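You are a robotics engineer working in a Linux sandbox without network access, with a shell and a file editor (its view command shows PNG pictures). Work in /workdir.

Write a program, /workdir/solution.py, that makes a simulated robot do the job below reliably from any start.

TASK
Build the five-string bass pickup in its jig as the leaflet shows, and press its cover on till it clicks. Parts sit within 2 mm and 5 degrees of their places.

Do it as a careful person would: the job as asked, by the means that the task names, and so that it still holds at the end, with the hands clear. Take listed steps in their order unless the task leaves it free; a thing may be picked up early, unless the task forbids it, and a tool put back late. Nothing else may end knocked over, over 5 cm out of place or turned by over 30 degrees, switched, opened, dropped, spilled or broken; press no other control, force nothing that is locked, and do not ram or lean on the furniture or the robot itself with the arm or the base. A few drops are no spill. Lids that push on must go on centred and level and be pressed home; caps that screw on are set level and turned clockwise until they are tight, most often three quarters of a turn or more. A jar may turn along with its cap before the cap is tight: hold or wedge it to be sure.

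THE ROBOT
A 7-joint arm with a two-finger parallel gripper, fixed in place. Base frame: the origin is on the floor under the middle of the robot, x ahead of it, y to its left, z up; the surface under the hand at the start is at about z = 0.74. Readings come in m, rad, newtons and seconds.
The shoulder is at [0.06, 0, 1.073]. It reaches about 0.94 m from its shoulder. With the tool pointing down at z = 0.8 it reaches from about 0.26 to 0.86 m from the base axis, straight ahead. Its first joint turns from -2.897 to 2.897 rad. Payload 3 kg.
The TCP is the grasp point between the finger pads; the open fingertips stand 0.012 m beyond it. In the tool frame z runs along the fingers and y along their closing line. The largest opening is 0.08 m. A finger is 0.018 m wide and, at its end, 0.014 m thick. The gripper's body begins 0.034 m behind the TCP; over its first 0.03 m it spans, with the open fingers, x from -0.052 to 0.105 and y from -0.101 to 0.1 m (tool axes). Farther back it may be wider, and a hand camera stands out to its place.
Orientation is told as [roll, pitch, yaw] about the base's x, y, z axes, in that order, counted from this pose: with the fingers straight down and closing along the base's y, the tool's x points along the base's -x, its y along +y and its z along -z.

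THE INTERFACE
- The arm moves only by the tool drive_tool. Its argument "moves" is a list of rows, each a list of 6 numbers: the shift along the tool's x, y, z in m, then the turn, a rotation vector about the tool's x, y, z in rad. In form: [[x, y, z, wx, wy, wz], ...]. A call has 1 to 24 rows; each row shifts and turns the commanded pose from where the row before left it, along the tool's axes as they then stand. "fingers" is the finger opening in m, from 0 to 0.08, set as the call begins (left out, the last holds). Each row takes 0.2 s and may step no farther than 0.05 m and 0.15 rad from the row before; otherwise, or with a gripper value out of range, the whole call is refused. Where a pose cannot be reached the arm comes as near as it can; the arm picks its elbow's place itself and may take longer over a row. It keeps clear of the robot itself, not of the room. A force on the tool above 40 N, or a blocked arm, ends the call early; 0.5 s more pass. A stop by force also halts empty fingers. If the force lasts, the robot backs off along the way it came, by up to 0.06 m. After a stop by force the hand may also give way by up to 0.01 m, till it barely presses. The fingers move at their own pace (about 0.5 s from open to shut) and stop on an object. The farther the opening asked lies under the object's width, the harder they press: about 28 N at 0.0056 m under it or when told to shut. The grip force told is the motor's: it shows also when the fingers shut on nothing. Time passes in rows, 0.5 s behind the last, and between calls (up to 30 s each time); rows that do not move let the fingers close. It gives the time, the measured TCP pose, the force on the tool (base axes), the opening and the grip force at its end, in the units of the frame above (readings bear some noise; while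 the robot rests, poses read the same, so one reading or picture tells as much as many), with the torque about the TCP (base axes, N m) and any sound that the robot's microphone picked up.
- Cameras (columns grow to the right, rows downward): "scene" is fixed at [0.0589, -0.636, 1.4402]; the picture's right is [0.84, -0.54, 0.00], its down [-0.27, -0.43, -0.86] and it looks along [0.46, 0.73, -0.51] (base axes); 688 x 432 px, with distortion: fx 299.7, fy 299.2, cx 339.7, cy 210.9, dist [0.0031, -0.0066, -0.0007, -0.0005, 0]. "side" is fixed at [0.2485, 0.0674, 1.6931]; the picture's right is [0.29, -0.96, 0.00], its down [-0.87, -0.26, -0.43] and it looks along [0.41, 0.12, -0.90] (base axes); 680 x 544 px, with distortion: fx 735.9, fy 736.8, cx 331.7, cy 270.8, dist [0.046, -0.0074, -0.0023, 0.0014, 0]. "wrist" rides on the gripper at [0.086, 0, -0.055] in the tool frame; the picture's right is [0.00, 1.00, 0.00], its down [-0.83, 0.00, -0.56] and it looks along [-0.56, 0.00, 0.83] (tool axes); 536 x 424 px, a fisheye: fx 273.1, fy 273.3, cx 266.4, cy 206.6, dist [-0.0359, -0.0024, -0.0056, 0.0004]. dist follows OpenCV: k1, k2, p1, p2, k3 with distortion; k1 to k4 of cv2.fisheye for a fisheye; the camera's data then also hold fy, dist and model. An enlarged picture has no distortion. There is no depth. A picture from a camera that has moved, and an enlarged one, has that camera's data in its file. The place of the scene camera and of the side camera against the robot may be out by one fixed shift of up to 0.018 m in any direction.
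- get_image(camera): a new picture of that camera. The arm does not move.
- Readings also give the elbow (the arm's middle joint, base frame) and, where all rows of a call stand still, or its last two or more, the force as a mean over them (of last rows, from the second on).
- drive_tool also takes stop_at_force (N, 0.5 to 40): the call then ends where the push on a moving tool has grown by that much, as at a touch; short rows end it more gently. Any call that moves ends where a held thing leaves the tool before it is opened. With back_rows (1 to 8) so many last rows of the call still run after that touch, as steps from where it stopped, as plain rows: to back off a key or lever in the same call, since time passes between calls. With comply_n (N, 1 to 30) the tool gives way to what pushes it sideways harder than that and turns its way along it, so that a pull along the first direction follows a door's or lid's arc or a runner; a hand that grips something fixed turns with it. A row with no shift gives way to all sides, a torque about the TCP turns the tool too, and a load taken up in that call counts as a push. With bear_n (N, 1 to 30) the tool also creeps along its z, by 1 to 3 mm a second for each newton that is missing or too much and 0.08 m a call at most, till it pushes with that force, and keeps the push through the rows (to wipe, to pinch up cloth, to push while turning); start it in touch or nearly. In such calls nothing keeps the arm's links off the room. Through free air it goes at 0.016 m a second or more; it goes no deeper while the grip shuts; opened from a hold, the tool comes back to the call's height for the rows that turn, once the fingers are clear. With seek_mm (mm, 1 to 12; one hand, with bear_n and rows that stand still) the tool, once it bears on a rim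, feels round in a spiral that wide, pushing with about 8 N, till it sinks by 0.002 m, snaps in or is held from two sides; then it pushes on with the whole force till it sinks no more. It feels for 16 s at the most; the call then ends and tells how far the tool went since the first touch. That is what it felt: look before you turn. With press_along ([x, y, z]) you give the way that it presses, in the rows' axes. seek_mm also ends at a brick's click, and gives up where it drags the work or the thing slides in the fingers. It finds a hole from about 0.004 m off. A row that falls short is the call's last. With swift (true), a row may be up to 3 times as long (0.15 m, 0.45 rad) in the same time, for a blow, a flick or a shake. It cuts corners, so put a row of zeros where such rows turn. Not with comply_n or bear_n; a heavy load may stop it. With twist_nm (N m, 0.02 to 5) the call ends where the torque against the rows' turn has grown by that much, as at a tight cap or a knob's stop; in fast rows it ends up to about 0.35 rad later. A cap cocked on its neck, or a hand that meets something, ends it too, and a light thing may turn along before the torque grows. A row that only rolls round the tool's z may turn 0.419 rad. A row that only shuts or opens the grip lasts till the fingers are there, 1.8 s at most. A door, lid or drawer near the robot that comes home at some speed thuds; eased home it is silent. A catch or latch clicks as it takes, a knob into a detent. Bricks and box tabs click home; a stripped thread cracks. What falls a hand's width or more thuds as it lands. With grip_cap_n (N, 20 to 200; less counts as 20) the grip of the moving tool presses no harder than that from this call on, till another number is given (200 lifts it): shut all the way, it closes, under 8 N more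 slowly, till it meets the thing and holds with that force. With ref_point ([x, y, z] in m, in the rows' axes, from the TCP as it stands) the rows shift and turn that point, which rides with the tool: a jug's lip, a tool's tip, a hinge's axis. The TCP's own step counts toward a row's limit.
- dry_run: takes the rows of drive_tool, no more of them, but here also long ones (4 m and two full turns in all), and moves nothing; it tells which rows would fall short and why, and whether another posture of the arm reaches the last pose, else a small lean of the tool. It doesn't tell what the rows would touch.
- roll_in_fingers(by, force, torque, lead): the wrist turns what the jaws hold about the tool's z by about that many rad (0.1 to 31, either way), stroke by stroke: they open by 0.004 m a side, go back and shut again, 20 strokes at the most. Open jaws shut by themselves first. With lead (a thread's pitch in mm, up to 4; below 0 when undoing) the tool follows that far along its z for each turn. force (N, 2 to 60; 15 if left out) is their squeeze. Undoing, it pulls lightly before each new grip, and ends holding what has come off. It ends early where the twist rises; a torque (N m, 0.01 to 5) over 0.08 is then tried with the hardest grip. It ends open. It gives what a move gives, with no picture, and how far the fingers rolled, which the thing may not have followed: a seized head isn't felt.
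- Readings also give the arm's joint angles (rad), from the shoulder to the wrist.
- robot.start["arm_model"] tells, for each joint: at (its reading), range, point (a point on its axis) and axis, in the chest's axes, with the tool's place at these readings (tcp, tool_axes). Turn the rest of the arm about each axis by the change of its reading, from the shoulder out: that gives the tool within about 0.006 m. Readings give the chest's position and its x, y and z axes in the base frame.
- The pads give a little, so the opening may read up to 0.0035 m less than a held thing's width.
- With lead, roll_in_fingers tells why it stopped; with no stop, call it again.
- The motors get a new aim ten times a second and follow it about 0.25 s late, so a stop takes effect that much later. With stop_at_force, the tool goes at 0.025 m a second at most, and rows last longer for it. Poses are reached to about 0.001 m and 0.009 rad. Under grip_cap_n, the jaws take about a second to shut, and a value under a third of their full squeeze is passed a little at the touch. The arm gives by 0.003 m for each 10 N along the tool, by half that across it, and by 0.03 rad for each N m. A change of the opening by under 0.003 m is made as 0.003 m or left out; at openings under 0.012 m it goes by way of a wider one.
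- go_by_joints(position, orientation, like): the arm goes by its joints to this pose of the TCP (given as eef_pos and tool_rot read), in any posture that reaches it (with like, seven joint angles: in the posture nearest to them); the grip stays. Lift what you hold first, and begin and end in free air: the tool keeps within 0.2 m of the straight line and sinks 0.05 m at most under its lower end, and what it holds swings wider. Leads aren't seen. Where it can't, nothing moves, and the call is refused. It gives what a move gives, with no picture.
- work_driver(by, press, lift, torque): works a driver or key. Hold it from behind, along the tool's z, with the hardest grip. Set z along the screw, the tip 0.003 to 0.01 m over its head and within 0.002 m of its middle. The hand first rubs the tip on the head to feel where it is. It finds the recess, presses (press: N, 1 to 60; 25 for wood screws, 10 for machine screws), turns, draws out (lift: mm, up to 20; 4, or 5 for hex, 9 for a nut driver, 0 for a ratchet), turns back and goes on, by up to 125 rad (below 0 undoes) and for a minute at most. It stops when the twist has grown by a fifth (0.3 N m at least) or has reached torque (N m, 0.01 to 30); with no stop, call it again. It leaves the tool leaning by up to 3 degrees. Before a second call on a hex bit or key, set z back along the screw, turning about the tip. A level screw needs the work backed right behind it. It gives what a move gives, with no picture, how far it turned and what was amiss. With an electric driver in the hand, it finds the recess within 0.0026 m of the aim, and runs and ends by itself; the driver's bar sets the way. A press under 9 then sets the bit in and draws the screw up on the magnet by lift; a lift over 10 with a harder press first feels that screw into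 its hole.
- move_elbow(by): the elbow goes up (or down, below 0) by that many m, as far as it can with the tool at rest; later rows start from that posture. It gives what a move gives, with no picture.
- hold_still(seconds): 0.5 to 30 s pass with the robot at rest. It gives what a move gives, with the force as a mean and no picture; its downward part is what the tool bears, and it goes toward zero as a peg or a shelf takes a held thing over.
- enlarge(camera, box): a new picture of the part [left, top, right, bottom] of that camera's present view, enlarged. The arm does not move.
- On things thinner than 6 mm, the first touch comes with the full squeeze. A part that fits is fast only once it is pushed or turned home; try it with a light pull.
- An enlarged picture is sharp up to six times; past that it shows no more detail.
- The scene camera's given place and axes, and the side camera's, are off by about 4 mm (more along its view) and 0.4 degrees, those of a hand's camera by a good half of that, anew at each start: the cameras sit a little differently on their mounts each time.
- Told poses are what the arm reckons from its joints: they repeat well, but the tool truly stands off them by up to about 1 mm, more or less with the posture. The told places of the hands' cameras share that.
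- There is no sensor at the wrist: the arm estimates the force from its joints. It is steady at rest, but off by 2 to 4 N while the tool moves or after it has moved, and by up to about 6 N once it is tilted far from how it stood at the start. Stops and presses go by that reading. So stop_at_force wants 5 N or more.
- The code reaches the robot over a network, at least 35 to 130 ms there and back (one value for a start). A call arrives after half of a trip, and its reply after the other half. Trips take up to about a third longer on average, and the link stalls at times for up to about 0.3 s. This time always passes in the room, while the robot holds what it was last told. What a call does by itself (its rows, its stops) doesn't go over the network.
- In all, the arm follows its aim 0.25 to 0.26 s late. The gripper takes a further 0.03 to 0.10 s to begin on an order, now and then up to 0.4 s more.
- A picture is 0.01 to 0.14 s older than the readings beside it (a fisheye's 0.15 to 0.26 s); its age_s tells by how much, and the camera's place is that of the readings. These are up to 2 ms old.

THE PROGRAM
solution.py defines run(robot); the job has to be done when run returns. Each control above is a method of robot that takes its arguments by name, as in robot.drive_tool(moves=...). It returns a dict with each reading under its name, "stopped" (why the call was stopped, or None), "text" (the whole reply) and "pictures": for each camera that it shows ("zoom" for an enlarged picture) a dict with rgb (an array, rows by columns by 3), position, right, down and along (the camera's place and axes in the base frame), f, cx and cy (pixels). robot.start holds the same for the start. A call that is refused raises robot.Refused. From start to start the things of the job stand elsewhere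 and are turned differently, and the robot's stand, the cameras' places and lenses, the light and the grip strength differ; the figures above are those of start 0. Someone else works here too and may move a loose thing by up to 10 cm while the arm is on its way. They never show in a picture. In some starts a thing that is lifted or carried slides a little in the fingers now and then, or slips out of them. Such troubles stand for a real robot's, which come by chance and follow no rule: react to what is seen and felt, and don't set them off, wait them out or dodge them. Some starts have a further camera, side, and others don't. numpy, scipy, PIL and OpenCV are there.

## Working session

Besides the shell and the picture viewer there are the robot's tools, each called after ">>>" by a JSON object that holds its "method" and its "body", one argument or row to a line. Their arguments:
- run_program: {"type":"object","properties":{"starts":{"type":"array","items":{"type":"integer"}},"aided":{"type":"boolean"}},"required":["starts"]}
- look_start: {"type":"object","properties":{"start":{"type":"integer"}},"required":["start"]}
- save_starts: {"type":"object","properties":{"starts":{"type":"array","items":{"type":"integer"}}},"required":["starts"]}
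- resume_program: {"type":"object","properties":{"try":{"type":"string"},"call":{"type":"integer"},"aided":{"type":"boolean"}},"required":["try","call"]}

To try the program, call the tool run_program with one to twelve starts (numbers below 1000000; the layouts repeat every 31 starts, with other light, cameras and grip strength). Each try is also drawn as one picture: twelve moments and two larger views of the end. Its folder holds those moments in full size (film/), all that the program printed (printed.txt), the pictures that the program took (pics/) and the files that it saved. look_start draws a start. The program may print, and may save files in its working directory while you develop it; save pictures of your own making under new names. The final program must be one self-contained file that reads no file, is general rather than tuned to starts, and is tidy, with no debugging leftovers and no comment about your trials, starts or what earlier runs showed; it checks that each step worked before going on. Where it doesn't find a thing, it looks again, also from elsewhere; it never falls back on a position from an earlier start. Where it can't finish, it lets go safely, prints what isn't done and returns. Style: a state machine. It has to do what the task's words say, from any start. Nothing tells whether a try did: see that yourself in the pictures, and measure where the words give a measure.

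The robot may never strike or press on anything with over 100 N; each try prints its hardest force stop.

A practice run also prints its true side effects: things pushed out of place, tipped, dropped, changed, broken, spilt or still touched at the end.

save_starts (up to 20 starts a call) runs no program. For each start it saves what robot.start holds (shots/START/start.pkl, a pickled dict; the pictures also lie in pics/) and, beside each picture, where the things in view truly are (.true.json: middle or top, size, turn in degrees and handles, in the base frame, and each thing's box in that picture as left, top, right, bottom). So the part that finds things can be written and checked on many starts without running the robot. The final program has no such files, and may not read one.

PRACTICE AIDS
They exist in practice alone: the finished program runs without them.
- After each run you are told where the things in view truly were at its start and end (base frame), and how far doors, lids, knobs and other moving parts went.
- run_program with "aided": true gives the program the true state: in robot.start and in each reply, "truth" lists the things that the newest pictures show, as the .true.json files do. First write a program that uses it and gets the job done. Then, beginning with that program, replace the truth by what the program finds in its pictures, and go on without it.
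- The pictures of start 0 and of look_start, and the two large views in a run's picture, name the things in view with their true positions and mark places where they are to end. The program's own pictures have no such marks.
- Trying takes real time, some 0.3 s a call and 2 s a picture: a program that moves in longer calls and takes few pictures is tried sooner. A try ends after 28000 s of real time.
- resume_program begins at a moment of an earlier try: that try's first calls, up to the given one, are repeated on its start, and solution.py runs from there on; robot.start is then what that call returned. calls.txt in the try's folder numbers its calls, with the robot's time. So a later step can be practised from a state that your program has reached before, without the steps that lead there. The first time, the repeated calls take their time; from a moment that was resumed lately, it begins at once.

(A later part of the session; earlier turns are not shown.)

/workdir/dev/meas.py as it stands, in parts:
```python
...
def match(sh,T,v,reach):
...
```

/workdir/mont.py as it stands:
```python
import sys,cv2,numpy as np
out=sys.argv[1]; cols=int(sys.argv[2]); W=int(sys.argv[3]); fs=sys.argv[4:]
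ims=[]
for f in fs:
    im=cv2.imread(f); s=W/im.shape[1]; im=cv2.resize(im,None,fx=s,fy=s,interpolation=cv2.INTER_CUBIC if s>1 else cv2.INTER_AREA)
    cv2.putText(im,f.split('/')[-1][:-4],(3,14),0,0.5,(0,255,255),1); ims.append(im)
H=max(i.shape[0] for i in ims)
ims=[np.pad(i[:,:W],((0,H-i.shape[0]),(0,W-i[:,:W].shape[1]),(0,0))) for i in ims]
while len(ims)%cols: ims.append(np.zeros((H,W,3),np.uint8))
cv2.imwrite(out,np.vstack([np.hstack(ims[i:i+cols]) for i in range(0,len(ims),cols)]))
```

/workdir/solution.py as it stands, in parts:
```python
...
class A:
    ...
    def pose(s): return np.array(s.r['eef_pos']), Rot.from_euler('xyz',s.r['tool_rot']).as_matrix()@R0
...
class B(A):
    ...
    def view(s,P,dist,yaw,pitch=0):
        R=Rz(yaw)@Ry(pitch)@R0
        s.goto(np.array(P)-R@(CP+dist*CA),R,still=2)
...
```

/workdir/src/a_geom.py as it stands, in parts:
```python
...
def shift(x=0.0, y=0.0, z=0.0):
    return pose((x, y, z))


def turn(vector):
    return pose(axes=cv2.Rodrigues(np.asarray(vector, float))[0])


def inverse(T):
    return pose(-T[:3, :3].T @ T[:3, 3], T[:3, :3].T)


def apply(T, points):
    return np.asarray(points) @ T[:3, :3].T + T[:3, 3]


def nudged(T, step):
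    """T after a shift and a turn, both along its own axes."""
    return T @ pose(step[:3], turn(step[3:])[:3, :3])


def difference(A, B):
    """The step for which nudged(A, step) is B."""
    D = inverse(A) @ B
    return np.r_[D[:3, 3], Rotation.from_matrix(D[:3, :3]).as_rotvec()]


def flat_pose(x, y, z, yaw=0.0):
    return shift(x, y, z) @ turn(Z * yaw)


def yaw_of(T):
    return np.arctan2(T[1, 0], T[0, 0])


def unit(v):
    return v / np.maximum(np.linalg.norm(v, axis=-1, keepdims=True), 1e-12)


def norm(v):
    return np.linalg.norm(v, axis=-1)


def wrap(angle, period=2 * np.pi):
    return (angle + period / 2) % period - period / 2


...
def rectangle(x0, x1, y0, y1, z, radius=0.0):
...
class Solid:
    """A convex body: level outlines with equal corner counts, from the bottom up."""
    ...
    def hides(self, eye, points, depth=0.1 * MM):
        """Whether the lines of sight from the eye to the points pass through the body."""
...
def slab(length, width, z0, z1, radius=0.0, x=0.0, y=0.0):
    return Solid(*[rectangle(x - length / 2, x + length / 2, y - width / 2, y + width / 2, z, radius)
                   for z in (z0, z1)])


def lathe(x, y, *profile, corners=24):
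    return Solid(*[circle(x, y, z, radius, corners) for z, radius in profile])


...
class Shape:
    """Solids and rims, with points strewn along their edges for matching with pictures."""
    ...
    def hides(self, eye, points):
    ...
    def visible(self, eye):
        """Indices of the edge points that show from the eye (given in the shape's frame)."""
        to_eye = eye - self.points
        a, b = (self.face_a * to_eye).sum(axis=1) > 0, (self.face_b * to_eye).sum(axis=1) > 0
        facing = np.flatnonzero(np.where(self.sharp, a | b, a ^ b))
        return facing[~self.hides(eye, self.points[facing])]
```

```bash
cd /workdir; cat solution.py; cat runs/009_start9/printed.txt | head -50; cat dev/meas.py; cat dev/meas2.py
```

```text
import numpy as np, cv2, pickle, time, os
from scipy.spatial.transform import Rotation as Rot
np.set_printoptions(precision=4,suppress=True,linewidth=200)
R0=np.diag([-1.,1,-1])
def Rz(a): return Rot.from_euler('z',a).as_matrix()
def Ry(a): return Rot.from_euler('y',a).as_matrix()
def Rx(a): return Rot.from_euler('x',a).as_matrix()
class A:
    def __init__(s,robot): s.rb=robot; s.r=robot.start
    def pose(s): return np.array(s.r['eef_pos']), Rot.from_euler('xyz',s.r['tool_rot']).as_matrix()@R0
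    def drive(s,rows,**k):
        s.r=s.rb.drive_tool(moves=[[float(x) for x in q] for q in rows],**k); return s.r
    def goto(s,p,R,step=0.045,still=0,**k):
        p=np.array(p);p0,Ra=s.pose()
        rv=Rot.from_matrix(Ra.T@R).as_rotvec()
        n=int(max(1,np.ceil(np.linalg.norm(p-p0)/step),np.ceil(np.linalg.norm(rv)/0.14)))
        rows=[];Rc=Ra
        for i in range(n):
            rows.append(list(Rc.T@((p-p0)/n))+list(rv/n)); Rc=Rc@Rot.from_rotvec(rv/n).as_matrix()
        rows+=[[0]*6]*still
        for i in range(0,len(rows),24): s.drive(rows[i:i+24],**k)
        return s.r
    def err(s,p,R):
        p0,Ra=s.pose(); return (p0-p)*1000, Rot.from_matrix(Ra@R.T).as_rotvec()*1000
    def show(s,t=''):
        r=s.r; print(t,r['clock'],r['eef_pos'],r['tool_rot'],r['wrist_force'],r['gripper_width'],r['finger_force'],r['stopped'])
CP=np.array([0.086,0,-0.055]); CA=np.array([-0.5633,0,0.8263])
def fish(P,pic):
    R=np.array([pic['right'],pic['down'],pic['along']]); X=(np.atleast_2d(P)-pic['position'])@R.T
    r=np.hypot(X[:,0],X[:,1]); th=np.arctan2(r,X[:,2]); k=pic['dist']
    td=th*(1+k[0]*th**2+k[1]*th**4+k[2]*th**6+k[3]*th**8); s=td/np.maximum(r,1e-9)
    return np.c_[pic['f']*X[:,0]*s+pic['cx'],pic['fy']*X[:,1]*s+pic['cy']]
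class B(A):
    def __init__(s,robot):
        A.__init__(s,robot); s.cp,s.cR=A.pose(s); s.w=robot.start['pictures']['wrist']; s.log=[]
    def goto(s,p,R,step=0.045,still=1,**k):
        p=np.array(p,float);p0,Ra=s.cp,s.cR
        rv=Rot.from_matrix(Ra.T@R).as_rotvec()
        n=int(max(1,np.ceil(np.linalg.norm(p-p0)/step),np.ceil(np.linalg.norm(rv)/0.14)))
        rows=[];Rc=Ra
        for i in range(n):
            rows.append(list(Rc.T@((p-p0)/n))+list(rv/n)); Rc=Rc@Rot.from_rotvec(rv/n).as_matrix()
        rows+=[[0]*6]*still
        for i in range(0,len(rows),24): s.drive(rows[i:i+24],**k)
        s.cp,s.cR=p,R
        e=s.err(p,R)
        if s.r['stopped'] or np.abs(e[0]).max()>4 or np.abs(e[1]).max()>30: print('SHORT',e,s.r['stopped']); s.cp,s.cR=s.pose()
        return s.r
    def cam(s):
        p,R=s.pose(); c=dict(s.w); c['position']=p+R@CP; c['along']=R@CA; c['right']=R[:,1]; c['down']=np.cross(c['along'],c['right']); return c
    def zoom(s,P,rad,tag):
        c=s.cam(); P=np.array(P)
        uv=fish([P+rad*c['right'],P-rad*c['right'],P+rad*c['down'],P-rad*c['down']],c)
        b=[int(max(0,uv[:,0].min())),int(max(0,uv[:,1].min())),int(min(535,uv[:,0].max())),int(min(423,uv[:,1].max()))]
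        z=s.rb.enlarge(camera='wrist',box=b)['pictures']['zoom']
        s.log.append(dict(tag=tag,pic=z,r={k:v for k,v in s.r.items() if k!='pictures'})); return z
    def raw(s,tag):
        z=s.rb.get_image(camera='wrist')['pictures']['wrist']
        s.log.append(dict(tag=tag,pic=z,r={k:v for k,v in s.r.items() if k!='pictures'})); return z
    def view(s,P,dist,yaw,pitch=0):
        R=Rz(yaw)@Ry(pitch)@R0
        s.goto(np.array(P)-R@(CP+dist*CA),R,still=2)
    def save(s): pickle.dump(s.log,open('log.pkl','wb'))
def run(robot):
    a=B(robot)
    s=robot.start['pictures']['side']
    def zs(P,rad):
        R=np.array([s['right'],s['down'],s['along']]); X=R@(np.array(P)-s['position']); u=X[0]/X[2]*s['f']+s['cx']; v=X[1]/X[2]*s['f']+s['cy']; r=rad/X[2]*s['f']
        z=robot.enlarge(camera='side',box=[int(max(0,u-r)),int(max(0,v-r*0.8)),int(min(679,u+r)),int(min(543,v+r*.8))])['pictures']['zoom']
        a.log.append(dict(tag='hand',pic=z,r={k:v for k,v in a.r.items() if k!='pictures'}))
    P=np.array([0.55,0.3,0.9])
    d=P-s['position']; az=np.arctan2(d[1],d[0]); el=np.arctan2(-d[2],np.hypot(d[0],d[1])); print(az,el)
    a.goto([0.45,0.35,1.0],R0)
    for y in (0,-np.pi/2):
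        R=Rz(az)@Ry(el)@Rz(y)@R0
        a.goto(P,R,still=3,fingers=0.04); zs(P-R[:,2]*0.08,0.17); zs(P-R[:,2]*0.015,0.055)
    # look where the scene camera is
    c=robot.start['pictures']['scene']['position']; print(c)
    a.goto([0.4,0.1,1.1],R0)
    a.goto([0.4,-0.1,1.15],Rz(-1.7)@Ry(-1.0)@R0,still=2); a.raw('x')
    a.save()
2.1864620433579147 0.32387900872746567
[ 0.4048 -0.6316  1.2867]
import sys,pickle; sys.path.insert(0,'src')
from a_geom import *
from scipy.optimize import least_squares
np.set_printoptions(precision=2,suppress=True,linewidth=200)
class V:
    def __init__(s,p):
        R=np.array([p['right'],p['down'],p['along']]).T; u,_,v=np.linalg.svd(R); s.T0=pose(p['position'],u@v); s.p=p; s.T=s.T0
        s.f=cv2.GaussianBlur(np.log(p['rgb'].astype(np.float32)+15),(0,0),0.9)
    def proj(s,P,T=None):
        Xc=apply(inverse(s.T if T is None else T),P); return Xc[:,:2]/Xc[:,2:]*s.p['f']+[s.p['cx'],s.p['cy']]
def match(sh,T,v,reach):
    i=sh.visible(apply(inverse(T),v.T[:3,3])); P=apply(T,sh.points[i]); uv=v.proj(P); t=unit(v.proj(apply(T,sh.points[i]+1e-4*sh.tangents[i]))-uv); n=t[:,::-1]*[1,-1]
    ok=(uv>reach+3).all(1)&(uv<535-reach-3).all(1); i,uv,n,t=i[ok],uv[ok],n[ok],t[ok]
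    if len(i)==0: return i,uv,n,np.zeros(0)
    s=np.arange(-reach-2,reach+2.1,0.5); prof=0
    for a in (-1.5,0,1.5):
        q=(uv[:,None]+s[None,:,None]*n[:,None]+a*t[:,None]).astype(np.float32); prof=prof+cv2.remap(v.f,q[...,0],q[...,1],cv2.INTER_CUBIC)/3
    g=norm(prof[:,2:]-prof[:,:-2]); s=s[1:-1]
    pk=(g[:,1:-1]>g[:,:-2])&(g[:,1:-1]>=g[:,2:]); sc=np.where(pk,np.minimum(g[:,1:-1],0.15)*np.exp(-0.5*(s[1:-1]/(reach*0.6))**2),0); j=sc.argmax(1)+1; k=np.arange(len(j))
    a,b,c=g[k,j-1],g[k,j],g[k,j+1]; d=s[j]+0.25*(a-c)/np.minimum(a-2*b+c,-1e-9)
    w=np.clip((b-0.035)/0.1,0,1)*(sc.max(1)>0)*np.sqrt(sh.weights[i]); ok=w>0
    return i[ok],(uv+d[:,None]*n)[ok],n[ok],w[ok]
def draw(sh,T,v,scale=1.5):
    im=cv2.resize((255*(v.p['rgb'][...,::-1]/255)**0.6).astype(np.uint8),None,fx=scale,fy=scale,interpolation=cv2.INTER_CUBIC)
    i=sh.visible(apply(inverse(T),v.T[:3,3]))
    for u in v.proj(apply(T,sh.points[i])): 
        x,y=((u+0.5)*scale-0.5).round().astype(int)
        if 0<=x<im.shape[1] and 0<=y<im.shape[0]: im[y,x]=(0,255,0)
    return im
def fitdims(make,dims,T,views,hand,free_hand=False,reaches=(10,8,6,4,3,2,2),fix=(),flat=True,vs=(0.3e-3,1e-3)):
    names=[k for k in dims if k not in fix]; nd=len(names); nv=len(views)
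    x=np.zeros(nd+12+6*nv); dims=dict(dims)
    prior=np.r_[np.full(nd,3e-3),[1,1,1e-5 if flat else 1,1e-5 if flat else 1,1e-5 if flat else 1,1],np.full(6,1 if free_hand else 1e-6),np.tile([vs[0]]*3+[vs[1]]*3,nv)]
    for reach in reaches:
        d={**dims,**{k:dims[k]+x[j]*1e3 for j,k in enumerate(names)}}; sh=make(**d)
        Js=[]
        for k in names:
            for e in (1e-4,-1e-4):
                s2=make(**{**d,k:d[k]+e})
                if len(s2.points)==len(sh.points): Js.append((s2.points-sh.points)/e*1e3); break
            else: Js.append(0*sh.points)
        Js=np.array(Js); x0=x.copy()
        def cam(x,j): return nudged(nudged(views[j].T0,hand+x[nd+6:nd+12]),x[nd+12+6*j:nd+18+6*j])
        M=[]
        for j,v in enumerate(views): v.T=cam(x,j); M.append(match(sh,nudged(T,x[nd:nd+6]),v,reach))
        def res(x,only=None):
            Pw=apply(nudged(T,x[nd:nd+6]),sh.points+np.tensordot(x[:nd]-x0[:nd],Js,1))
            return [((views[j].proj(Pw[i],cam(x,j))-q)*n).sum(1) if only in (None,j) else None for j,(i,q,n,w) in enumerate(M)]
        W=np.concatenate([m[3] for m in M]); off=np.cumsum([0]+[len(m[0]) for m in M])
        for it in range(3):
            rl=res(x); r=np.concatenate(rl); J=np.zeros((len(r),len(x)))
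            for k in range(len(x)):
                y=x.copy(); y[k]+=1e-6
                if k<nd+12: J[:,k]=(np.concatenate(res(y))-r)/1e-6
                else: j=(k-nd-12)//6; J[off[j]:off[j+1],k]=(res(y,j)[j]-rl[j])/1e-6
            w=W**2/(1+(r/(0.3*reach))**2)/2.0**2
            x=x-np.linalg.solve(J.T@(J*w[:,None])+np.diag(prior**-2.),J.T@(w*r)+x/prior**2)
    d={**dims,**{k:round(float(dims[k]+x[j]*1e3),2) for j,k in enumerate(names)}}
    T=nudged(T,x[nd:nd+6]); print(d,'\n pose',T[:3,3]*1e3,np.degrees(yaw_of(T)).round(2),'hand',(hand+x[nd+6:nd+12])*1e3,'med',np.median(np.abs(r)).round(2))
    for j,v in enumerate(views): v.T=cam(x,j)
    return d,T,hand+x[nd+6:nd+12],x[nd+12:].reshape(-1,6)
def sheet(sh,T,views,f,cols=2):
    ims=[draw(sh,T,v) for v in views]; cv2.imwrite(f,np.vstack([np.hstack(ims[i:i+cols]) for i in range(0,len(ims)-cols+1,cols)]))
Q=list(itertools.product((1,-1),(1,-1)))
def jig(L=149,W=94,H=14,pl=94,pw=34,ph=20,ix=53,iy=26.2,t=4,x0=39,y0=14,gh=30,cw=1.3,ch=2,sx=67,sy=39,sr=4,r=2):
    S=[slab(L,W,0,H,r),slab(pl,pw,H,ph)]
    for a,b in Q:
        S.append(Solid(*[rectangle(a*(ix+c),a*(ix+t),b*y0,b*(iy+t),z) for z,c in ((H,0),(gh-ch,0),(gh,cw))]))
        S.append(Solid(*[rectangle(a*x0,a*ix,b*(iy+c),b*(iy+t),z) for z,c in ((H,0),(gh-ch,0),(gh,cw))]))
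    return Shape(S,[rim(a*sx,b*sy,H+0.3,sr) for a,b in Q],spacing=1)
if __name__=='__main__':
    import inspect
    L=pickle.load(open('runs/006_start0/log.pkl','rb')); L2=pickle.load(open('runs/008_start0/log.pkl','rb'))
    dflt=lambda f:{k:p.default for k,p in inspect.signature(f).parameters.items()}
    views=[V(l['pic']) for l in L[:14]+L2[:12]]
    hand=np.array([0.55,-0.955,4.3,4.65,-0.33,-2.05])*1e-3
    d,T,hand,pv=fitdims(jig,dflt(jig),flat_pose(0.5981,0.1602,0.7405,np.pi/2),views,hand,True,fix=('r',),flat=False,reaches=(6,6,5,4,3,2,2))
    print(T); print(pv*1e3)
    sheet(jig(**d),T,[views[i] for i in (0,5,6,22,23,25)],'v/a.png',3)
import sys; sys.path.insert(0,'dev')
from meas import *
import inspect
L=pickle.load(open('runs/006_start0/log.pkl','rb')); L2=pickle.load(open('runs/008_start0/log.pkl','rb'))
dflt=lambda f:{k:p.default for k,p in inspect.signature(f).parameters.items()}
get=lambda tag:[V(l['pic']) for l in L+L2 if l['tag']==tag]
hand=np.array([0.53,-1.66,4.32,0.58,-0.34,-1.31])*1e-3
def jig2(L=149.3,W=94.3,H=14,b=1.0,pl=92,pw=34,ph=22,pb=0.5,ix=53,iy=26,t=4,x0=39,y0=14,gh=29.5,cw=1.1,ch=1.8,sx=67.2,sy=39,sr=3.9,sh=0.3):
    S=[Solid(*[rectangle(-L/2+c,L/2-c,-W/2+c,W/2-c,z,2.5-c) for z,c in ((0,b),(b,0),(H-b,0),(H,b))]),Solid(*[rectangle(-pl/2+c,pl/2-c,-pw/2+c,pw/2-c,z,1.2-c) for z,c in ((H,pb),(H+pb,0),(ph-pb,0),(ph,pb))])]
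    for a,b in Q:
        S.append(Solid(*[rectangle(a*(ix+c),a*(ix+t),b*y0,b*(iy+t),z) for z,c in ((H,0),(gh-ch,0),(gh,cw))]))
        S.append(Solid(*[rectangle(a*x0,a*ix,b*(iy+c),b*(iy+t),z) for z,c in ((H,0),(gh-ch,0),(gh,cw))]))
    return Shape(S,[rim(a*sx,b*sy,H+sh,sr) for a,b in Q],spacing=1)
def plate(L=105,W=51,H=2,r=3,row=12,ex=39.5,et=2.5,sy=6.5,st=2.5,sx=25,h=7,px=45.6,pr=3,ph=8,nr=1.6,nh=14.5,tr=0.7,th=16.3):
    S=[slab(L,W,0,H,r)]
    for a,b in Q:
        S.append(Solid(*[rectangle(a*ex,a*(ex+et),b*row-sy-st,b*row+sy+st,z) for z in (H,h)]))
        for c in (1,-1): S.append(Solid(*[rectangle(a*sx,a*ex,b*row+c*sy,b*row+c*(sy+st),z) for z in (H,h)]))
        S+=[lathe(a*px,b*row,(H,pr),(ph,pr)),lathe(a*px,b*row,(ph,nr),(nh,nr),(th,tr))]
    return Shape(S,spacing=1)
def coil(L=100,W=22,H=12,f=1.2,r=7.5,pitch=17.5,hr=5,px=45.6,pr=2,inset=1.2):
    return Shape([slab(L,W,0,f,r),slab(L,W,H-f,H,r),slab(L-2*inset,W-2*inset,f,H-f,r-inset)],[rim(k*pitch,0,H,hr) for k in range(-2,3)]+[rim(k*px,0,H,pr) for k in (-1,1)],spacing=1)
def magnet(L=78,W=12,H=6): return Shape([slab(L,W,0,H)],spacing=1)
def pole(R=4.75,H=17,c=0.8,ch=0.8,b=0.8,bh=0.8): return Shape([lathe(0,0,(0,R-b),(bh,R),(H-ch,R),(H,R-c),corners=48)],spacing=0.5)
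def cover(L=105,W=51,H=21,r=3,pitch=17.5,row=12,hr=5.3): return Shape([slab(L,W,0,H,r)],[rim(k*pitch,b*row,H,hr) for k in range(-2,3) for b in (1,-1)],spacing=1)
def tray(L=220,W=84,H=6,ry=28,rw=6,rh=15,rl=220): return Shape([slab(L,W,0,H)]+[slab(rl,rw,H,rh,y=b*ry) for b in (1,-1)],spacing=2)
def holder(L=160,W=70,H=12,pitch=32,row=20,hr=5.5): return Shape([slab(L,W,0,H)],[rim(k*pitch,b*row,H,hr) for k in range(-2,3) for b in (1,-1)],spacing=2)
z=0.7402; rad=np.radians
jobs=dict(jig=(jig2,flat_pose(0.5982,0.16016,z,np.pi/2),get('jig')+get('guide'),('b','pb'),(4,3,3,2,2)),
 plate=(plate,flat_pose(0.736,0.428,z,rad(-10.6)),get('plate'),('r',),(6,5,4,3,2,2,2)),
 coil=(coil,flat_pose(0.717,0.233,z,rad(62)),get('coil'),('r',),(6,5,4,3,2,2)),
 magnet=(magnet,flat_pose(0.535,0.255,z,rad(5)),get('magnet'),(),(8,6,4,3,2,2)),
 pole=(pole,flat_pose(0.491,0.173,z,0),get('pole'),(),(14,10,8,6,4,3,3)),
 cover=(cover,flat_pose(0.49,0.096,z,rad(-87)),get('cover'),(),(8,6,4,3,2,2)),
 tray=(tray,flat_pose(0.546,0.372,z,rad(13)),get('tray'),(),(30,25,20,15,10,8,6,4,3,2)),
 holder=(holder,flat_pose(0.573,-0.03,z,rad(90)),get('holder'),(),(16,12,10,8,6,4,3,2)))
if __name__=='__main__':
  for k in sys.argv[1:]:
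    f,T,views,fix,reaches=jobs[k]
    d,T,_,pv=fitdims(f,dflt(f),T,views,hand,fix=fix,reaches=reaches)
    sheet(f(**d),T,views[:4],f'v/m_{k}.png',2)
```

```bash
cd /workdir; python mont.py v/a.png 3 680 runs/009_start9/pics/004_zoom.png runs/009_start9/pics/005_zoom.png runs/009_start9/pics/012_wrist.png runs/009_start9/pics/007_zoom.png runs/009_start9/pics/008_zoom.png runs/009_start9/pics/000_scene.png
```

```text
(no output)
```

View /workdir/v/a.png

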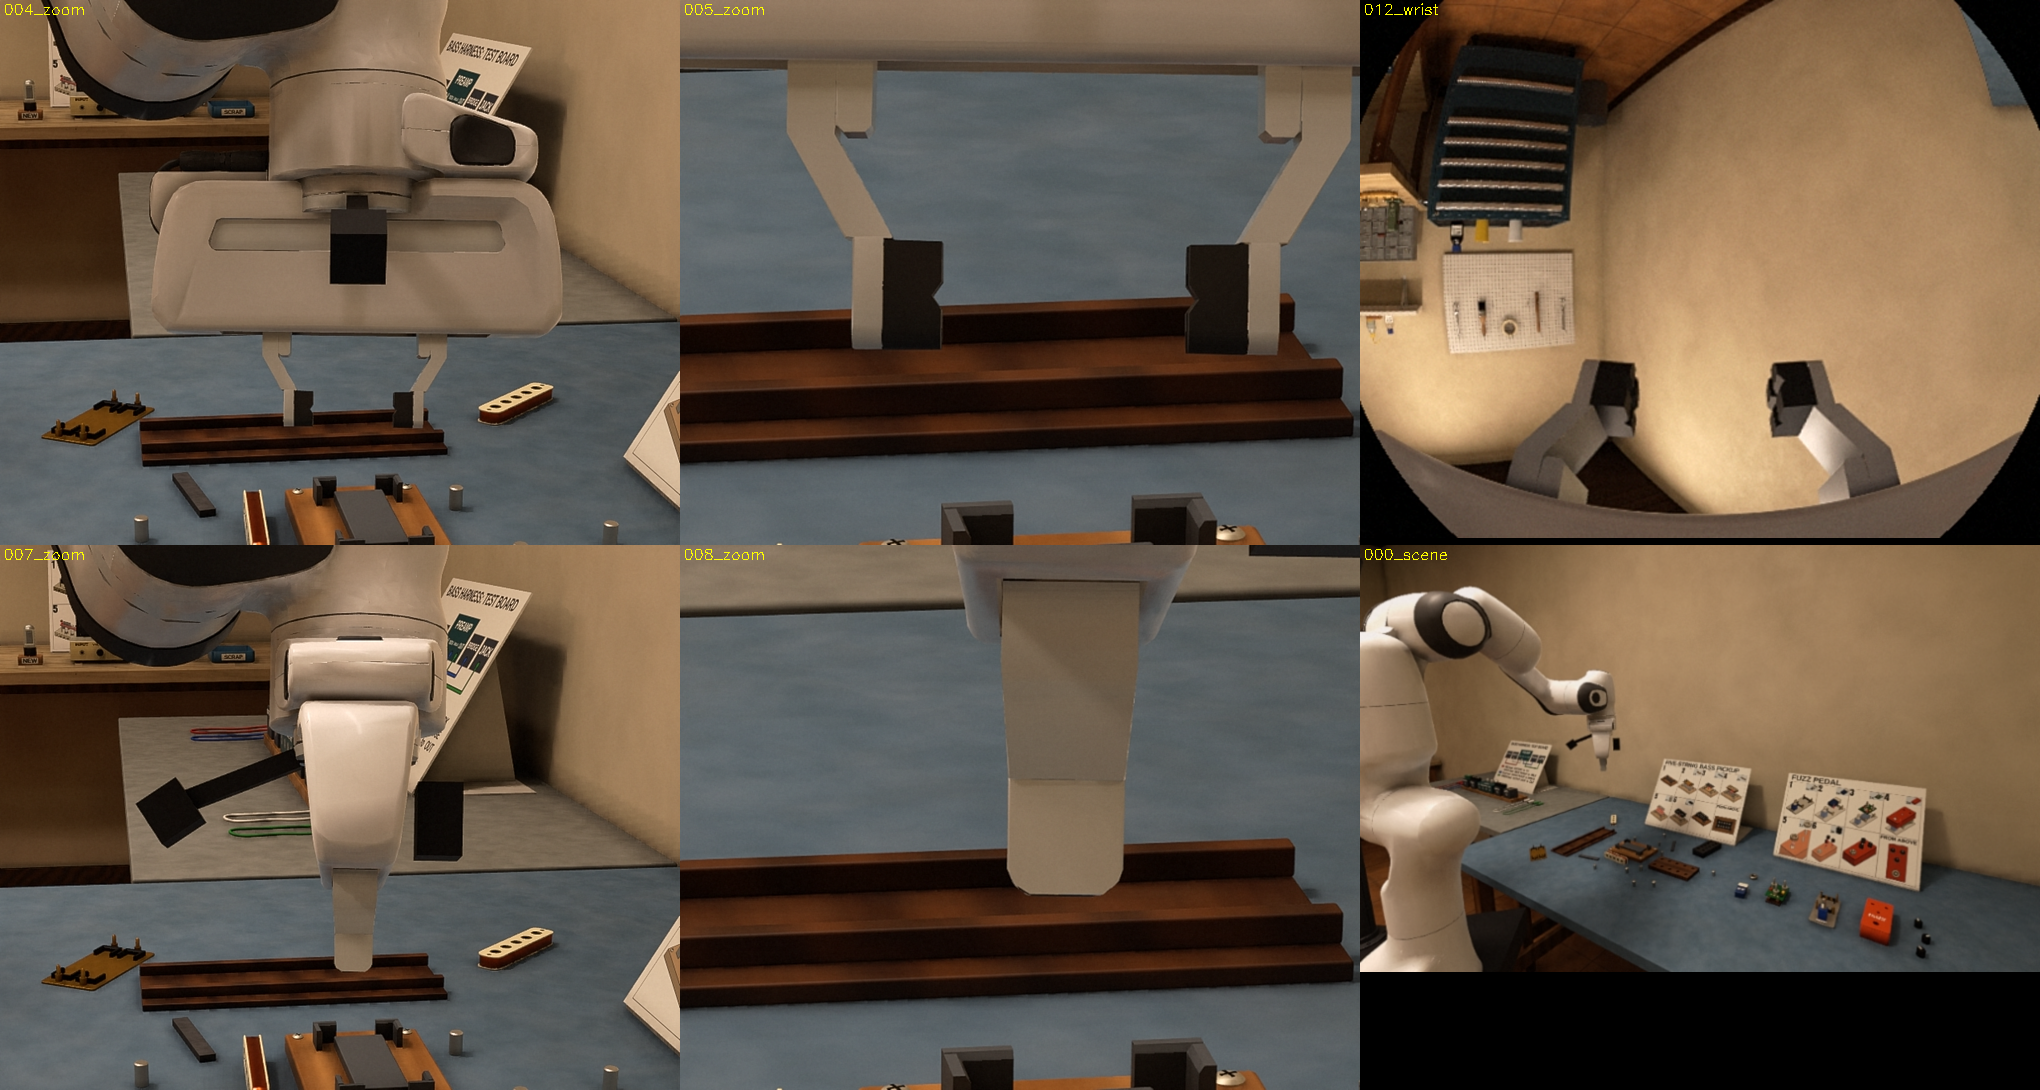

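```bash
cd /workdir; cat > src/b_shapes.py <<'EOF'


# ---------------------------------------------------------------- the things of the job
# Each has its origin in the middle of its underside and its length along x.

QUADRANTS = list(itertools.product((1, -1), repeat=2))
ROWS = (11.6, -11.6)
HOLES = (-35.0, -17.5, 0.0, 17.5, 35.0)
PIN_X = 45.6


def bevelled(length, width, z0, z1, radius, bevel):
    levels = ((z0, bevel), (z0 + bevel, 0), (z1 - bevel, 0), (z1, bevel))
    return Solid(*[rectangle(b - length / 2, length / 2 - b, b - width / 2, width / 2 - b, z, radius - b)
                   for z, b in levels])


def jig_shape():
    solids = [bevelled(149.6, 94.6, 0, 14, 2.5, 1.1), bevelled(92, 34, 13, 21.8, 1.2, 0.5)]
    levels = ((14, 0), (27, 0), (28.8, 1.1))
    for a, b in QUADRANTS:
        solids.append(Solid(*[rectangle(a * (53 + c), a * 57, b * 14, b * 30, z) for z, c in levels]))
        solids.append(Solid(*[rectangle(a * 39, a * 53, b * (26 + c), b * 30, z) for z, c in levels]))
    return Shape(solids, [rim(a * 67.1, b * 39.1, 14.6, 4) for a, b in QUADRANTS])


def plate_shape():
    solids = [slab(105, 50.8, 0, 2, 3)]
    for a, y in itertools.product((1, -1), ROWS):
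        solids += [slab(3, 19, 2, 6.4, x=a * 41, y=y),
                   slab(14, 3, 2, 6.4, x=a * 32.5, y=y + 8), slab(14, 3, 2, 6.4, x=a * 32.5, y=y - 8),
                   lathe(a * PIN_X, y, (2, 3), (8, 3)),
                   lathe(a * PIN_X, y, (8, 1.6), (14.3, 1.6), (16, 0.7))]
    return Shape(solids)


def coil_shape():
    solids = [slab(100, 22, 0, 0.8, 7.5), slab(98, 20, 0.8, 11.2, 6.5), slab(100, 22, 11.2, 12, 7.5)]
    holes = [(x, 5.0) for x in HOLES] + [(x, 2.0) for x in (-PIN_X, PIN_X)]
    return Shape(solids, [rim(x, 0, z, r, facing) for x, r in holes for z, facing in ((0, -1), (12, 1))])


def hand_shape(opening):
    """The gripper in the tool frame, for an opening in m."""
    def finger(side, *levels):
        return Solid(*[rectangle(-w, w, side * (gap + inner), side * (gap + outer), z)
                       for z, w, inner, outer in levels])

    gap = opening / MM / 2
    solids = [slab(40, 204, -110, -34), slab(20, 60, -75, -34, x=-42), slab(36, 28, -75, -40, x=88)]
    for side in (1, -1):
        solids += [finger(side, (-6, 9, 0, 14.8), (9, 9, 0, 14.8), (12, 6.5, 0, 14.8)),
                   finger(side, (-23, 10, 17, 25), (-6, 9, 8, 15.5)),
                   finger(side, (-34, 10.5, 10.5, 25), (-22, 10, 10.5, 25))]
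    return Shape(solids)


SHAPES = {
    "jig": jig_shape(),
    "plate": plate_shape(),
    "magnet": Shape([slab(78, 12, 0, 6)], spacing=1.0),
    "coil": coil_shape(),
    "pole": Shape([lathe(0, 0, (0, 4.05), (0.7, 4.75), (16.3, 4.75), (17, 4.05), corners=48)], spacing=0.5),
    "cover": Shape([slab(104.8, 51, 0, 21, 2.8)], [rim(x, y, 21, 5.33) for x in HOLES for y in ROWS]),
    "tray": Shape([slab(240, 90, 0, 6)] + [slab(240, 8, 6, 15, y=y) for y in (28, -28)], spacing=3),
    "holder": Shape([slab(150, 70, 0, 12.6)],
                    [rim(x, y, 12.6, 5.4) for x in range(-60, 61, 30) for y in (20, -20)], spacing=2),
}
EOF
cat > src/c_arm.py <<'EOF'


# ---------------------------------------------------------------- the arm

DOWN = np.diag([-1.0, 1.0, -1.0])
SHOULDER = np.array([0.06, 0.0, 1.073])
FINGERTIP = 12 * MM
MID_TWIST = np.pi / 4


class Trouble(Exception):
    """A step did not work; the text tells which."""


def tool_pose(position, yaw, lean=(0, 0, 0)):
    """The tool pointing down, turned by yaw and then leant about a level axis."""
    return pose(position, (turn(lean) @ turn(Z * yaw))[:3, :3] @ DOWN)


def to_polar(T):
    """Radius, azimuth, height, wrist twist and lean: values that blend without passing a joint limit."""
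    x, y, _ = T[:3, 3] - SHOULDER
    azimuth = np.arctan2(y, x)
    axes = turn(-Z * azimuth)[:3, :3] @ T[:3, :3] @ DOWN
    lean = unit(np.cross(Z, axes[:, 2])) * np.arccos(np.clip(axes[2, 2], -1, 1))
    twist = wrap(yaw_of(turn(-lean)[:3, :3] @ axes) - MID_TWIST) + MID_TWIST
    return np.array([np.hypot(x, y), azimuth, T[2, 3], twist, lean[0], lean[1]])


def from_polar(values):
    radius, azimuth, height, twist, lean_x, lean_y = values
    local = tool_pose((radius, 0, height), twist, (lean_x, lean_y, 0))
    return shift(*SHOULDER[:2]) @ turn(Z * azimuth) @ local


def line(start, goal, step, angle_step=0.13):
    """Poses from start to goal along a straight line."""
    way = difference(start, goal)
    count = int(max(1, np.ceil(norm(way[:3]) / step - 1e-6), np.ceil(norm(way[3:]) / angle_step)))
    return [nudged(start, way * (i + 1) / count) for i in range(count)]


def arc(start, goal, step):
    """Poses from start to goal on a way round the robot."""
    a, b = to_polar(start), to_polar(goal)
    for count in itertools.count(1):
        poses = [from_polar(a + (b - a) * i / count) for i in range(count + 1)]
        rows = np.array([difference(p, q) for p, q in zip(poses, poses[1:])])
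        if norm(rows[:, :3]).max() <= step and norm(rows[:, 3:]).max() <= 0.14:
            return poses[1:]


class Arm:
    """Keeps track of the commanded pose (aim) and of the newest readings."""

    def __init__(self, robot):
        self.robot = robot
        self.read(robot.start)
        self.aim = self.pose

    def read(self, reply):
        self.reply = reply
        self.pose = pose(reply["eef_pos"], Rotation.from_euler("xyz", reply["tool_rot"]).as_matrix() @ DOWN)
        self.force = np.array(reply["wrist_force"])
        self.opening = reply["gripper_width"]
        self.squeeze = reply["finger_force"]

    def follow(self, poses, rest=0, **options):
        """Drives through the poses; tells why it was stopped on the way, or None."""
        poses = [self.aim] + list(poses)
        poses += [poses[-1]] * rest
        rows = [difference(a, b).tolist() for a, b in zip(poses, poses[1:])]
        for i in range(0, len(rows), 24):
            self.read(self.robot.drive_tool(moves=rows[i:i + 24], **options))
            if self.reply["stopped"]:
                self.aim = self.pose
                return self.reply["stopped"]
        self.aim = poses[-1]
        return None

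    def travel(self, goal, step=45 * MM, rest=2, **options):
        return self.follow(arc(self.aim, goal, step), rest, **options)

    def slide(self, goal, step=10 * MM, rest=1, **options):
        return self.follow(line(self.aim, goal, step), rest, **options)

    def fingers(self, opening, rest=4, **options):
        self.follow([], rest, fingers=float(np.clip(opening, 0, 0.08)), **options)
EOF
cat > src/d_eye.py <<'EOF'


# ---------------------------------------------------------------- the hand camera

def camera_pose(picture):
    u, _, v = np.linalg.svd(np.array([picture["right"], picture["down"], picture["along"]]).T)
    return pose(picture["position"], u @ v)


class View:
    """An enlarged (undistorted) picture of the hand camera."""

    def __init__(self, picture, eye, opening):
        self.eye, self.rgb = eye, picture["rgb"]
        self.focal, self.centre = picture["f"], np.array([picture["cx"], picture["cy"]])
        self.size = np.array(self.rgb.shape[1::-1])
        self.tool = camera_pose(picture) @ inverse(eye.told_mount)
        self.hand = hand_shape(opening)
        self.tones = cv2.GaussianBlur(np.log(self.rgb.astype(np.float32) + 15), (0, 0), 0.9)

    @property
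    def camera(self):
        return self.tool @ self.eye.mount

    def project(self, points):
        local = apply(inverse(self.camera), points)
        return local[..., :2] / np.maximum(local[..., 2:], 1e-3) * self.focal + self.centre

    def inside(self, pixels, margin=0):
        return ((pixels >= margin) & (pixels <= self.size - 1 - margin)).all(axis=-1)

    def hidden(self, points, blockers=()):
        """Which points lie behind the hand or behind one of the (shape, pose) blockers."""
        hidden = np.zeros(len(points), bool)
        for shape, T in [(self.hand, self.tool), *blockers]:
            to_shape = inverse(T)
            hidden |= shape.hides(apply(to_shape, self.camera[:3, 3]), apply(to_shape, points))
        return hidden


class Eye:
    """Takes views, and knows how the camera truly sits on the hand."""

    def __init__(self, arm):
        self.arm = arm
        self.lens = arm.reply["pictures"]["wrist"]
        self.told_mount = inverse(arm.pose) @ camera_pose(self.lens)
        self.mount = self.told_mount

    def fisheye_pixels(self, points):
        lens = self.lens
        local = apply(inverse(self.arm.pose @ self.mount), points)
        angle = np.arctan2(norm(local[:, :2]), local[:, 2])
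        radius = angle * np.polyval([*lens["dist"][::-1], 1], angle ** 2)
        return unit(local[:, :2]) * radius[:, None] * [lens["f"], lens["fy"]] + [lens["cx"], lens["cy"]]

    def look(self, points, margin=6):
        """An enlarged view that shows the points."""
        pixels = self.fisheye_pixels(points)
        limit = np.array(self.lens["rgb"].shape[1::-1]) - 1
        middle = np.clip((pixels.min(axis=0) + pixels.max(axis=0)) / 2, 0, limit)
        half = np.maximum(np.ptp(pixels, axis=0) / 2 + margin, 40)
        box = np.r_[np.maximum(middle - half, 0), np.minimum(middle + half, limit)]
        reply = self.arm.robot.enlarge(camera="wrist", box=[int(round(v)) for v in box])
        return View(reply["pictures"]["zoom"], self, self.arm.opening)

    def stand_off(self, point, distance, yaw, lean=(0, 0, 0)):
        """The tool pose from which the camera looks straight at the point."""
        axes = tool_pose((0, 0, 0), yaw, lean)
        return shift(*(point - apply(axes @ self.mount, Z * distance))) @ axes


# ---------------------------------------------------------------- fitting shapes to views

Match = namedtuple("Match", "points pixels normals weights expected")


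def match_edges(shape, T, view, reach, blockers=()):
    """Looks across each visible edge of the shape for the nearest edge in the picture."""
    index = shape.visible(apply(inverse(T), view.camera[:3, 3]))
    points = apply(T, shape.points[index])
    pixels = view.project(points)
    shown = view.inside(pixels, reach + 3) & ~view.hidden(points, blockers)
    index, pixels = index[shown], pixels[shown]
    if not len(index):
        return Match(np.zeros((0, 3)), pixels, pixels, np.zeros(0), 0.0)
    along = unit(view.project(apply(T, shape.points[index] + 0.1 * MM * shape.tangents[index])) - pixels)
    across = along[:, ::-1] * [1, -1]
    steps = np.arange(-np.ceil(reach) - 1, np.ceil(reach) + 1.1, 0.5)
    profile = 0
    for offset in (-1.5, 0, 1.5):
        grid = ((pixels + offset * along)[:, None] + steps[:, None] * across[:, None]).astype(np.float32)
        profile = profile + cv2.remap(view.tones, grid[..., 0], grid[..., 1], cv2.INTER_CUBIC) / 3
    slope = norm(profile[:, 2:] - profile[:, :-2])
    before, here, after, steps = slope[:, :-2], slope[:, 1:-1], slope[:, 2:], steps[2:-2]
    merit = np.where((here > before) & (here >= after), np.minimum(here, 0.15), 0)
    merit = merit * np.exp(-0.5 * (steps / (0.6 * reach)) ** 2)
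    best = np.arange(len(index)), merit.argmax(axis=1)
    bend = np.minimum(before[best] - 2 * here[best] + after[best], -1e-9)
    offsets = steps[best[1]] + 0.25 * (before[best] - after[best]) / bend
    weights = np.clip((here[best] - 0.035) / 0.1, 0, 1) * (merit[best] > 0) * shape.weights[index]
    found = weights > 0
    return Match(shape.points[index][found], (pixels + offsets[:, None] * across)[found],
                 across[found], weights[found], shape.weights[index].sum())


def edge_equations(match, T, view, reach):
    """Normal equations for a step of T, and how much of the edges agree with the picture."""
    in_camera = inverse(view.camera) @ T
    local = apply(in_camera, match.points)
    ray = local[:, :2] / local[:, 2:]
    misses = ((ray * view.focal + view.centre - match.pixels) * match.normals).sum(axis=1)
    pull = np.c_[match.normals, -(match.normals * ray).sum(axis=1)] * view.focal / local[:, 2:]
    pull = pull @ in_camera[:3, :3]
    J = np.c_[pull, np.cross(match.points, pull)]
    weights = match.weights / (1 + (misses / (0.3 * reach)) ** 2) / 4
    agreement = (match.weights * np.exp(-0.5 * misses ** 2)).sum()
    return J.T @ (J * weights[:, None]), J.T @ (weights * misses), agreement


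def fit(shape, guess, views, spread, reaches=(8, 5, 3, 2), blockers=(), start=None):
    """The pose near the guess (spread: its doubt along its own six axes) that suits the views best.

    Also gives the share of the visible edges that the pictures bear out."""
    prior = np.diag(np.asarray(spread, float) ** -2)
    T = guess if start is None else start
    for reach in reaches:
        matches = [match_edges(shape, T, view, reach, blockers) for view in views]
        for _ in range(3):
            H, g, agreement = map(sum, zip(*[edge_equations(m, T, v, reach) for m, v in zip(matches, views)]))
            T = nudged(T, -np.linalg.solve(H + prior, g + prior @ difference(guess, T)))
    return T, agreement / max(sum(m.expected for m in matches), 10)
EOF
cat > build.py <<'EOF'
"""python build.py [dev-file ...] : src/*.py (+ dev files) -> solution.py"""
import sys,glob
txt=''.join(open(f).read() for f in sorted(glob.glob('src/*.py')))
open('lib.py','w').write(txt)
for f in sys.argv[1:]: txt+='\n\n'+open(f).read()
if len(sys.argv)>1 and sys.argv[1]!='-': open('solution.py','w').write(txt)
compile(txt,'solution.py','exec')
EOF
cat > dev/tools.py <<'EOF'
import pickle as _pk
np.set_printoptions(precision=2,suppress=True,linewidth=200)
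def draw(view, items, scale=1.5, gamma=0.6, blockers=()):
    im=cv2.resize((255*(view.rgb[...,::-1]/255)**gamma).astype(np.uint8),None,fx=scale,fy=scale,interpolation=cv2.INTER_CUBIC)
    cols=[(0,255,0),(0,0,255),(255,0,255),(0,255,255),(255,255,0),(255,128,0)]
    for k,(sh,T) in enumerate(items):
        i=sh.visible(apply(inverse(T),view.camera[:3,3])); P=apply(T,sh.points[i])
        if sh is not view.hand: P=P[~view.hidden(P,[it for j,it in enumerate(items) if j!=k and it[0] is not view.hand])]
        for u in view.project(P):
            x,y=((u+0.5)*scale-0.5).round().astype(int)
            if 0<=x<im.shape[1] and 0<=y<im.shape[0]: im[y,x]=cols[k%6]
    return im
def pstr(T):
    return f"{T[:3,3]*1e3} rot {Rotation.from_matrix(T[:3,:3]).as_euler('xyz',degrees=True)}"
def dstr(A,B):
    d=difference(A,B); return f"{d[:3]*1e3} {np.degrees(d[3:])}"
EOF
cat > dev/e1.py <<'EOF'
def run(robot):
    arm=Arm(robot); eye=Eye(arm)
    eye.mount=nudged(eye.told_mount,np.array([0.53,-1.66,4.32,0.58,-0.34,-1.31])*1e-3)
    def show(t): print(t,'pose',pstr(arm.pose@pose(axes=DOWN)),'F',arm.force,'w',arm.opening,arm.squeeze,'|',arm.reply['stopped'])
    # touch the table
    arm.travel(tool_pose((0.42,0.25,0.80),0),fingers=0.0)
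    arm.slide(tool_pose((0.42,0.25,0.76),0),rest=3); show('above')
    arm.slide(tool_pose((0.42,0.25,0.745),0),step=1*MM,stop_at_force=5); show('touch'); print(arm.reply['text'])
    arm.follow([],3); show('rest')
    arm.slide(shift(z=10*MM)@arm.aim,rest=3); show('up 10')
    for z in (0.754,0.753,0.752,0.751,0.750,0.749,0.748):
        arm.slide(tool_pose((0.42,0.25,z),0),rest=4); show(z)
    arm.slide(tool_pose((0.42,0.25,0.76),0),rest=3); show('above')
    arm.slide(tool_pose((0.42,0.25,0.735),0),step=5*MM,stop_at_force=5); show('fast touch'); print(arm.reply['text'])
    arm.follow([],3); show('rest')
    arm.slide(shift(z=10*MM)@arm.aim,rest=3); show('up 10')
    arm.slide(tool_pose((0.42,0.25,0.85),0),step=0.04,fingers=0.04)
    # pole with an offset in x
    P=flat_pose(0.491,0.173,0.7402); sh=SHAPES['pole']; vs=[]
    for yaw in (0,1.57):
        arm.travel(eye.stand_off(P[:3,3],0.18,yaw)); vs.append(eye.look(apply(P,sh.corners*2)))
    P,q=fit(sh,P,vs,[3e-3,3e-3,1e-3,1e-3,1e-3,1e-3],(14,10,6,3,2)); print('pole',pstr(P),q)
    for dx,depth in ((2.0,6),(-1.0,6),(4.0,6),(0,4),(1.5,14)):
        G=tool_pose(P[:3,3]+[0,0,(17-depth+12)*MM],1.57)@shift(x=-dx*MM)
        arm.travel(shift(z=0.03)@G,fingers=0.025); arm.slide(G,rest=3); show('at pole')
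        before=inverse(arm.pose)@P
        arm.fingers(0); show('shut')
        arm.slide(shift(z=0.02)@G,rest=3); show('lifted')
        v=eye.look(apply(arm.pose@before,sh.corners*2))
        T,q=fit(sh,v.tool@before,[v],[3e-3,1e-3,1e-3,2e-2,2e-2,1e-3],(30,20,14,10,6,3,2)); print('before',pstr(before),'held',pstr(inverse(v.tool)@T),q)
        cv2.imwrite(f'held_{dx}.png',draw(v,[(sh,T),(v.hand,v.tool)]))
        held=inverse(v.tool)@T
        arm.slide(G,rest=2); P=arm.pose@held; P=flat_pose(*P[:2,3],0.7402); arm.fingers(0.025)
        arm.slide(shift(z=0.03)@G,rest=3)
        v=eye.look(apply(P,sh.corners*2)); P2,q=fit(sh,P,[v],[3e-3,3e-3,1e-4,1e-3,1e-3,1e-3],(20,14,10,6,3,2)); print('after',dstr(P,P2),q); P=P2
    arm.slide(shift(z=0.1)@arm.aim,step=0.04)
EOF
python build.py dev/tools.py dev/e1.py
```

```text
(no output)
```

>>> {"method": "run_program", "body": {
  "starts": [0]
}}

```text
start 0: the program ran to its end; ended at 88 s after 67 calls; force stops 1, the hardest at 40 N; side effects: none; picture: runs/010_start0/film.png
truly, at the start (base frame, m): brass baseplate middle [0.736, 0.428, 0.748], turned -11.0 degrees; bar magnet middle [0.535, 0.255, 0.743], turned 5.0 degrees; pickup coil middle [0.7, 0.083, 0.746], turned 46.0 degrees; bar magnet middle [0.515, 0.42, 0.756], turned 104.0 degrees; pickup coil middle [0.717, 0.233, 0.746], turned -118.0 degrees; steel pole middle [0.644, -0.03, 0.748], turned -106.0 degrees; steel pole middle [0.491, 0.173, 0.748], turned 35.0 degrees; steel pole middle [0.663, 0.26, 0.748], turned 84.0 degrees; steel pole middle [0.778, 0.135, 0.748], turned 90.0 degrees; steel pole middle [0.762, -0.066, 0.748], turned 155.0 degrees; steel pole middle [0.646, -0.124, 0.748], turned 119.0 degrees; steel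 pole middle [0.775, -0.098, 0.748], turned 48.0 degrees; steel pole middle [0.653, 0.005, 0.748], turned 134.0 degrees; steel pole middle [0.468, -0.053, 0.748], turned -169.0 degrees; steel pole middle [0.637, -0.081, 0.748], turned -170.0 degrees; pickup cover middle [0.49, 0.096, 0.75], turned -87.0 degrees
truly, at the end (base frame, m): brass baseplate middle [0.736, 0.428, 0.748], turned -11.0 degrees; bar magnet middle [0.535, 0.255, 0.743], turned 5.0 degrees; pickup coil middle [0.7, 0.083, 0.746], turned 46.0 degrees; bar magnet middle [0.515, 0.42, 0.756], turned 104.0 degrees; pickup coil middle [0.717, 0.233, 0.746], turned -118.0 degrees; steel pole middle [0.644, -0.03, 0.748], turned -106.0 degrees; steel pole middle [0.489, 0.173, 0.748], turned 35.0 degrees; steel pole middle [0.663, 0.26, 0.748], turned 84.0 degrees; steel pole middle [0.778, 0.135, 0.748], turned 90.0 degrees; steel pole middle [0.762, -0.066, 0.748], turned 155.0 degrees; steel pole middle [0.646, -0.124, 0.748], turned 119.0 degrees; steel pole middle [0.775, -0.098, 0.748], turned 48.0 degrees; steel pole middle [0.653, 0.005, 0.748], turned 134.0 degrees; steel pole middle [0.468, -0.053, 0.748], turned -169.0 degrees; steel pole middle [0.637, -0.081, 0.748], turned -170.0 degrees; pickup cover middle [0.49, 0.096, 0.75], turned -87.0 degrees
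 tool passed its limit at 40 N (the readings are from after the stop); the commanded pose is now the measured one
rest pose [420.7 249.8 752.2] rot [ 0.   -0.11  0.11] F [-1.7  0.2  0.3] w 0.0 0.0 | None
up 10 pose [421.  249.7 761.8] rot [0.   0.   0.11] F [-1.5  1.   0.4] w 0.0 0.0 | None
pole [491.  173.  740.2] rot [0. 0. 0.] 0.0
at pole pose [491.2 174.8 762.4] rot [ 0.    0.11 90.01] F [-1.9 -0.7  1.8] w 0.0251 0.1 | None
shut pose [491.2 174.8 762.4] rot [ 0.    0.11 90.01] F [-1.8 -0.7  1.9] w 0.0084 28.1 | None
lifted pose [491.4 174.7 782.6] rot [ 0.    0.11 90.01] F [-1.9 -0.8 -1. ] w 0.0084 27.9 | None
before [ 1.76  0.2  22.2 ] rot [-179.89   -0.    -89.99] held [ 1.76  0.2  22.2 ] rot [-179.89   -0.    -89.99] 0.0
after [0. 0. 0.] [0. 0. 0.] 0.0
at pole pose [490.6 171.  762.3] rot [ 0.    0.11 90.01] F [-2.9  1.7  1.5] w 0.0253 0.1 | None
shut pose [490.6 171.  762.3] rot [ 0.    0.11 90.01] F [-3.   1.6  1.5] w 0.0084 28.2 | None
lifted pose [490.2 171.5 782.8] rot [ 0.    0.11 90.01] F [-2.5  1.5 -1.9] w 0.0084 28.2 | None
before [-1.72  0.2  22.1 ] rot [-179.89   -0.    -89.99] held [-1.72  0.2  22.1 ] rot [-179.89   -0.    -89.99] 0.0
after [0. 0. 0.] [0. 0. 0.] 0.0
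at pole pose [490.3 177.  762.1] rot [ 0.    0.17 90.01] F [-1.4 -0.4  1.5] w 0.0255 0.0 | None
shut pose [490.3 177.  762.1] rot [ 0.    0.17 90.01] F [-1.4 -0.4  1.5] w 0.0086 27.9 | None
lifted pose [490.2 177.1 781.9] rot [ 0.    0.17 90.01] F [-1.7  1.6  0.7] w 0.0086 28.3 | None
before [ 3.68  0.4  21.91] rot [-179.83   -0.    -89.99] held [ 3.68  0.4  21.91] rot [-179.83   -0.    -89.99] 0.0
after [0. 0. 0.] [0. 0. 0.] 0.0
at pole pose [489.8 173.2 764.6] rot [ 0.    0.17 90.01] F [ 0.3 -0.2  0. ] w 0.0245 0.0 | None
shut pose [489.8 173.2 764.6] rot [ 0.    0.17 90.01] F [ 0.3 -0.1  0. ] w 0.0082 27.8 | None
lifted pose [489.7 173.1 784.6] rot [ 0.    0.17 90.01] F [-0.8  1.1 -1.1] w 0.0082 27.6 | None
before [ 0.07  0.3  24.4 ] rot [-179.83   -0.    -89.99] held [ 0.07  0.3  24.4 ] rot [-179.83   -0.    -89.99] 0.0
after [0. 0. 0.] [0. 0. 0.] 0.0
at pole pose [489.5 174.7 754.9] rot [ 0.    0.17 90.01] F [-2.9  1.9  0. ] w 0.0253 0.0 | None
shut pose [489.5 174.7 754.9] rot [ 0.    0.17 90.01] F [-2.9  2.   0.1] w 0.0087 27.7 | None
lifted pose [489.4 174.4 774.1] rot [ 0.    0.17 90.01] F [-2.7  1.  -2.1] w 0.0087 27.9 | None
before [ 1.6  0.1 14.7] rot [-179.83   -0.    -89.99] held [ 1.6  0.1 14.7] rot [-179.83   -0.    -89.99] 0.0
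after [0. 0. 0.] [0. 0. 0.] 0.0
```

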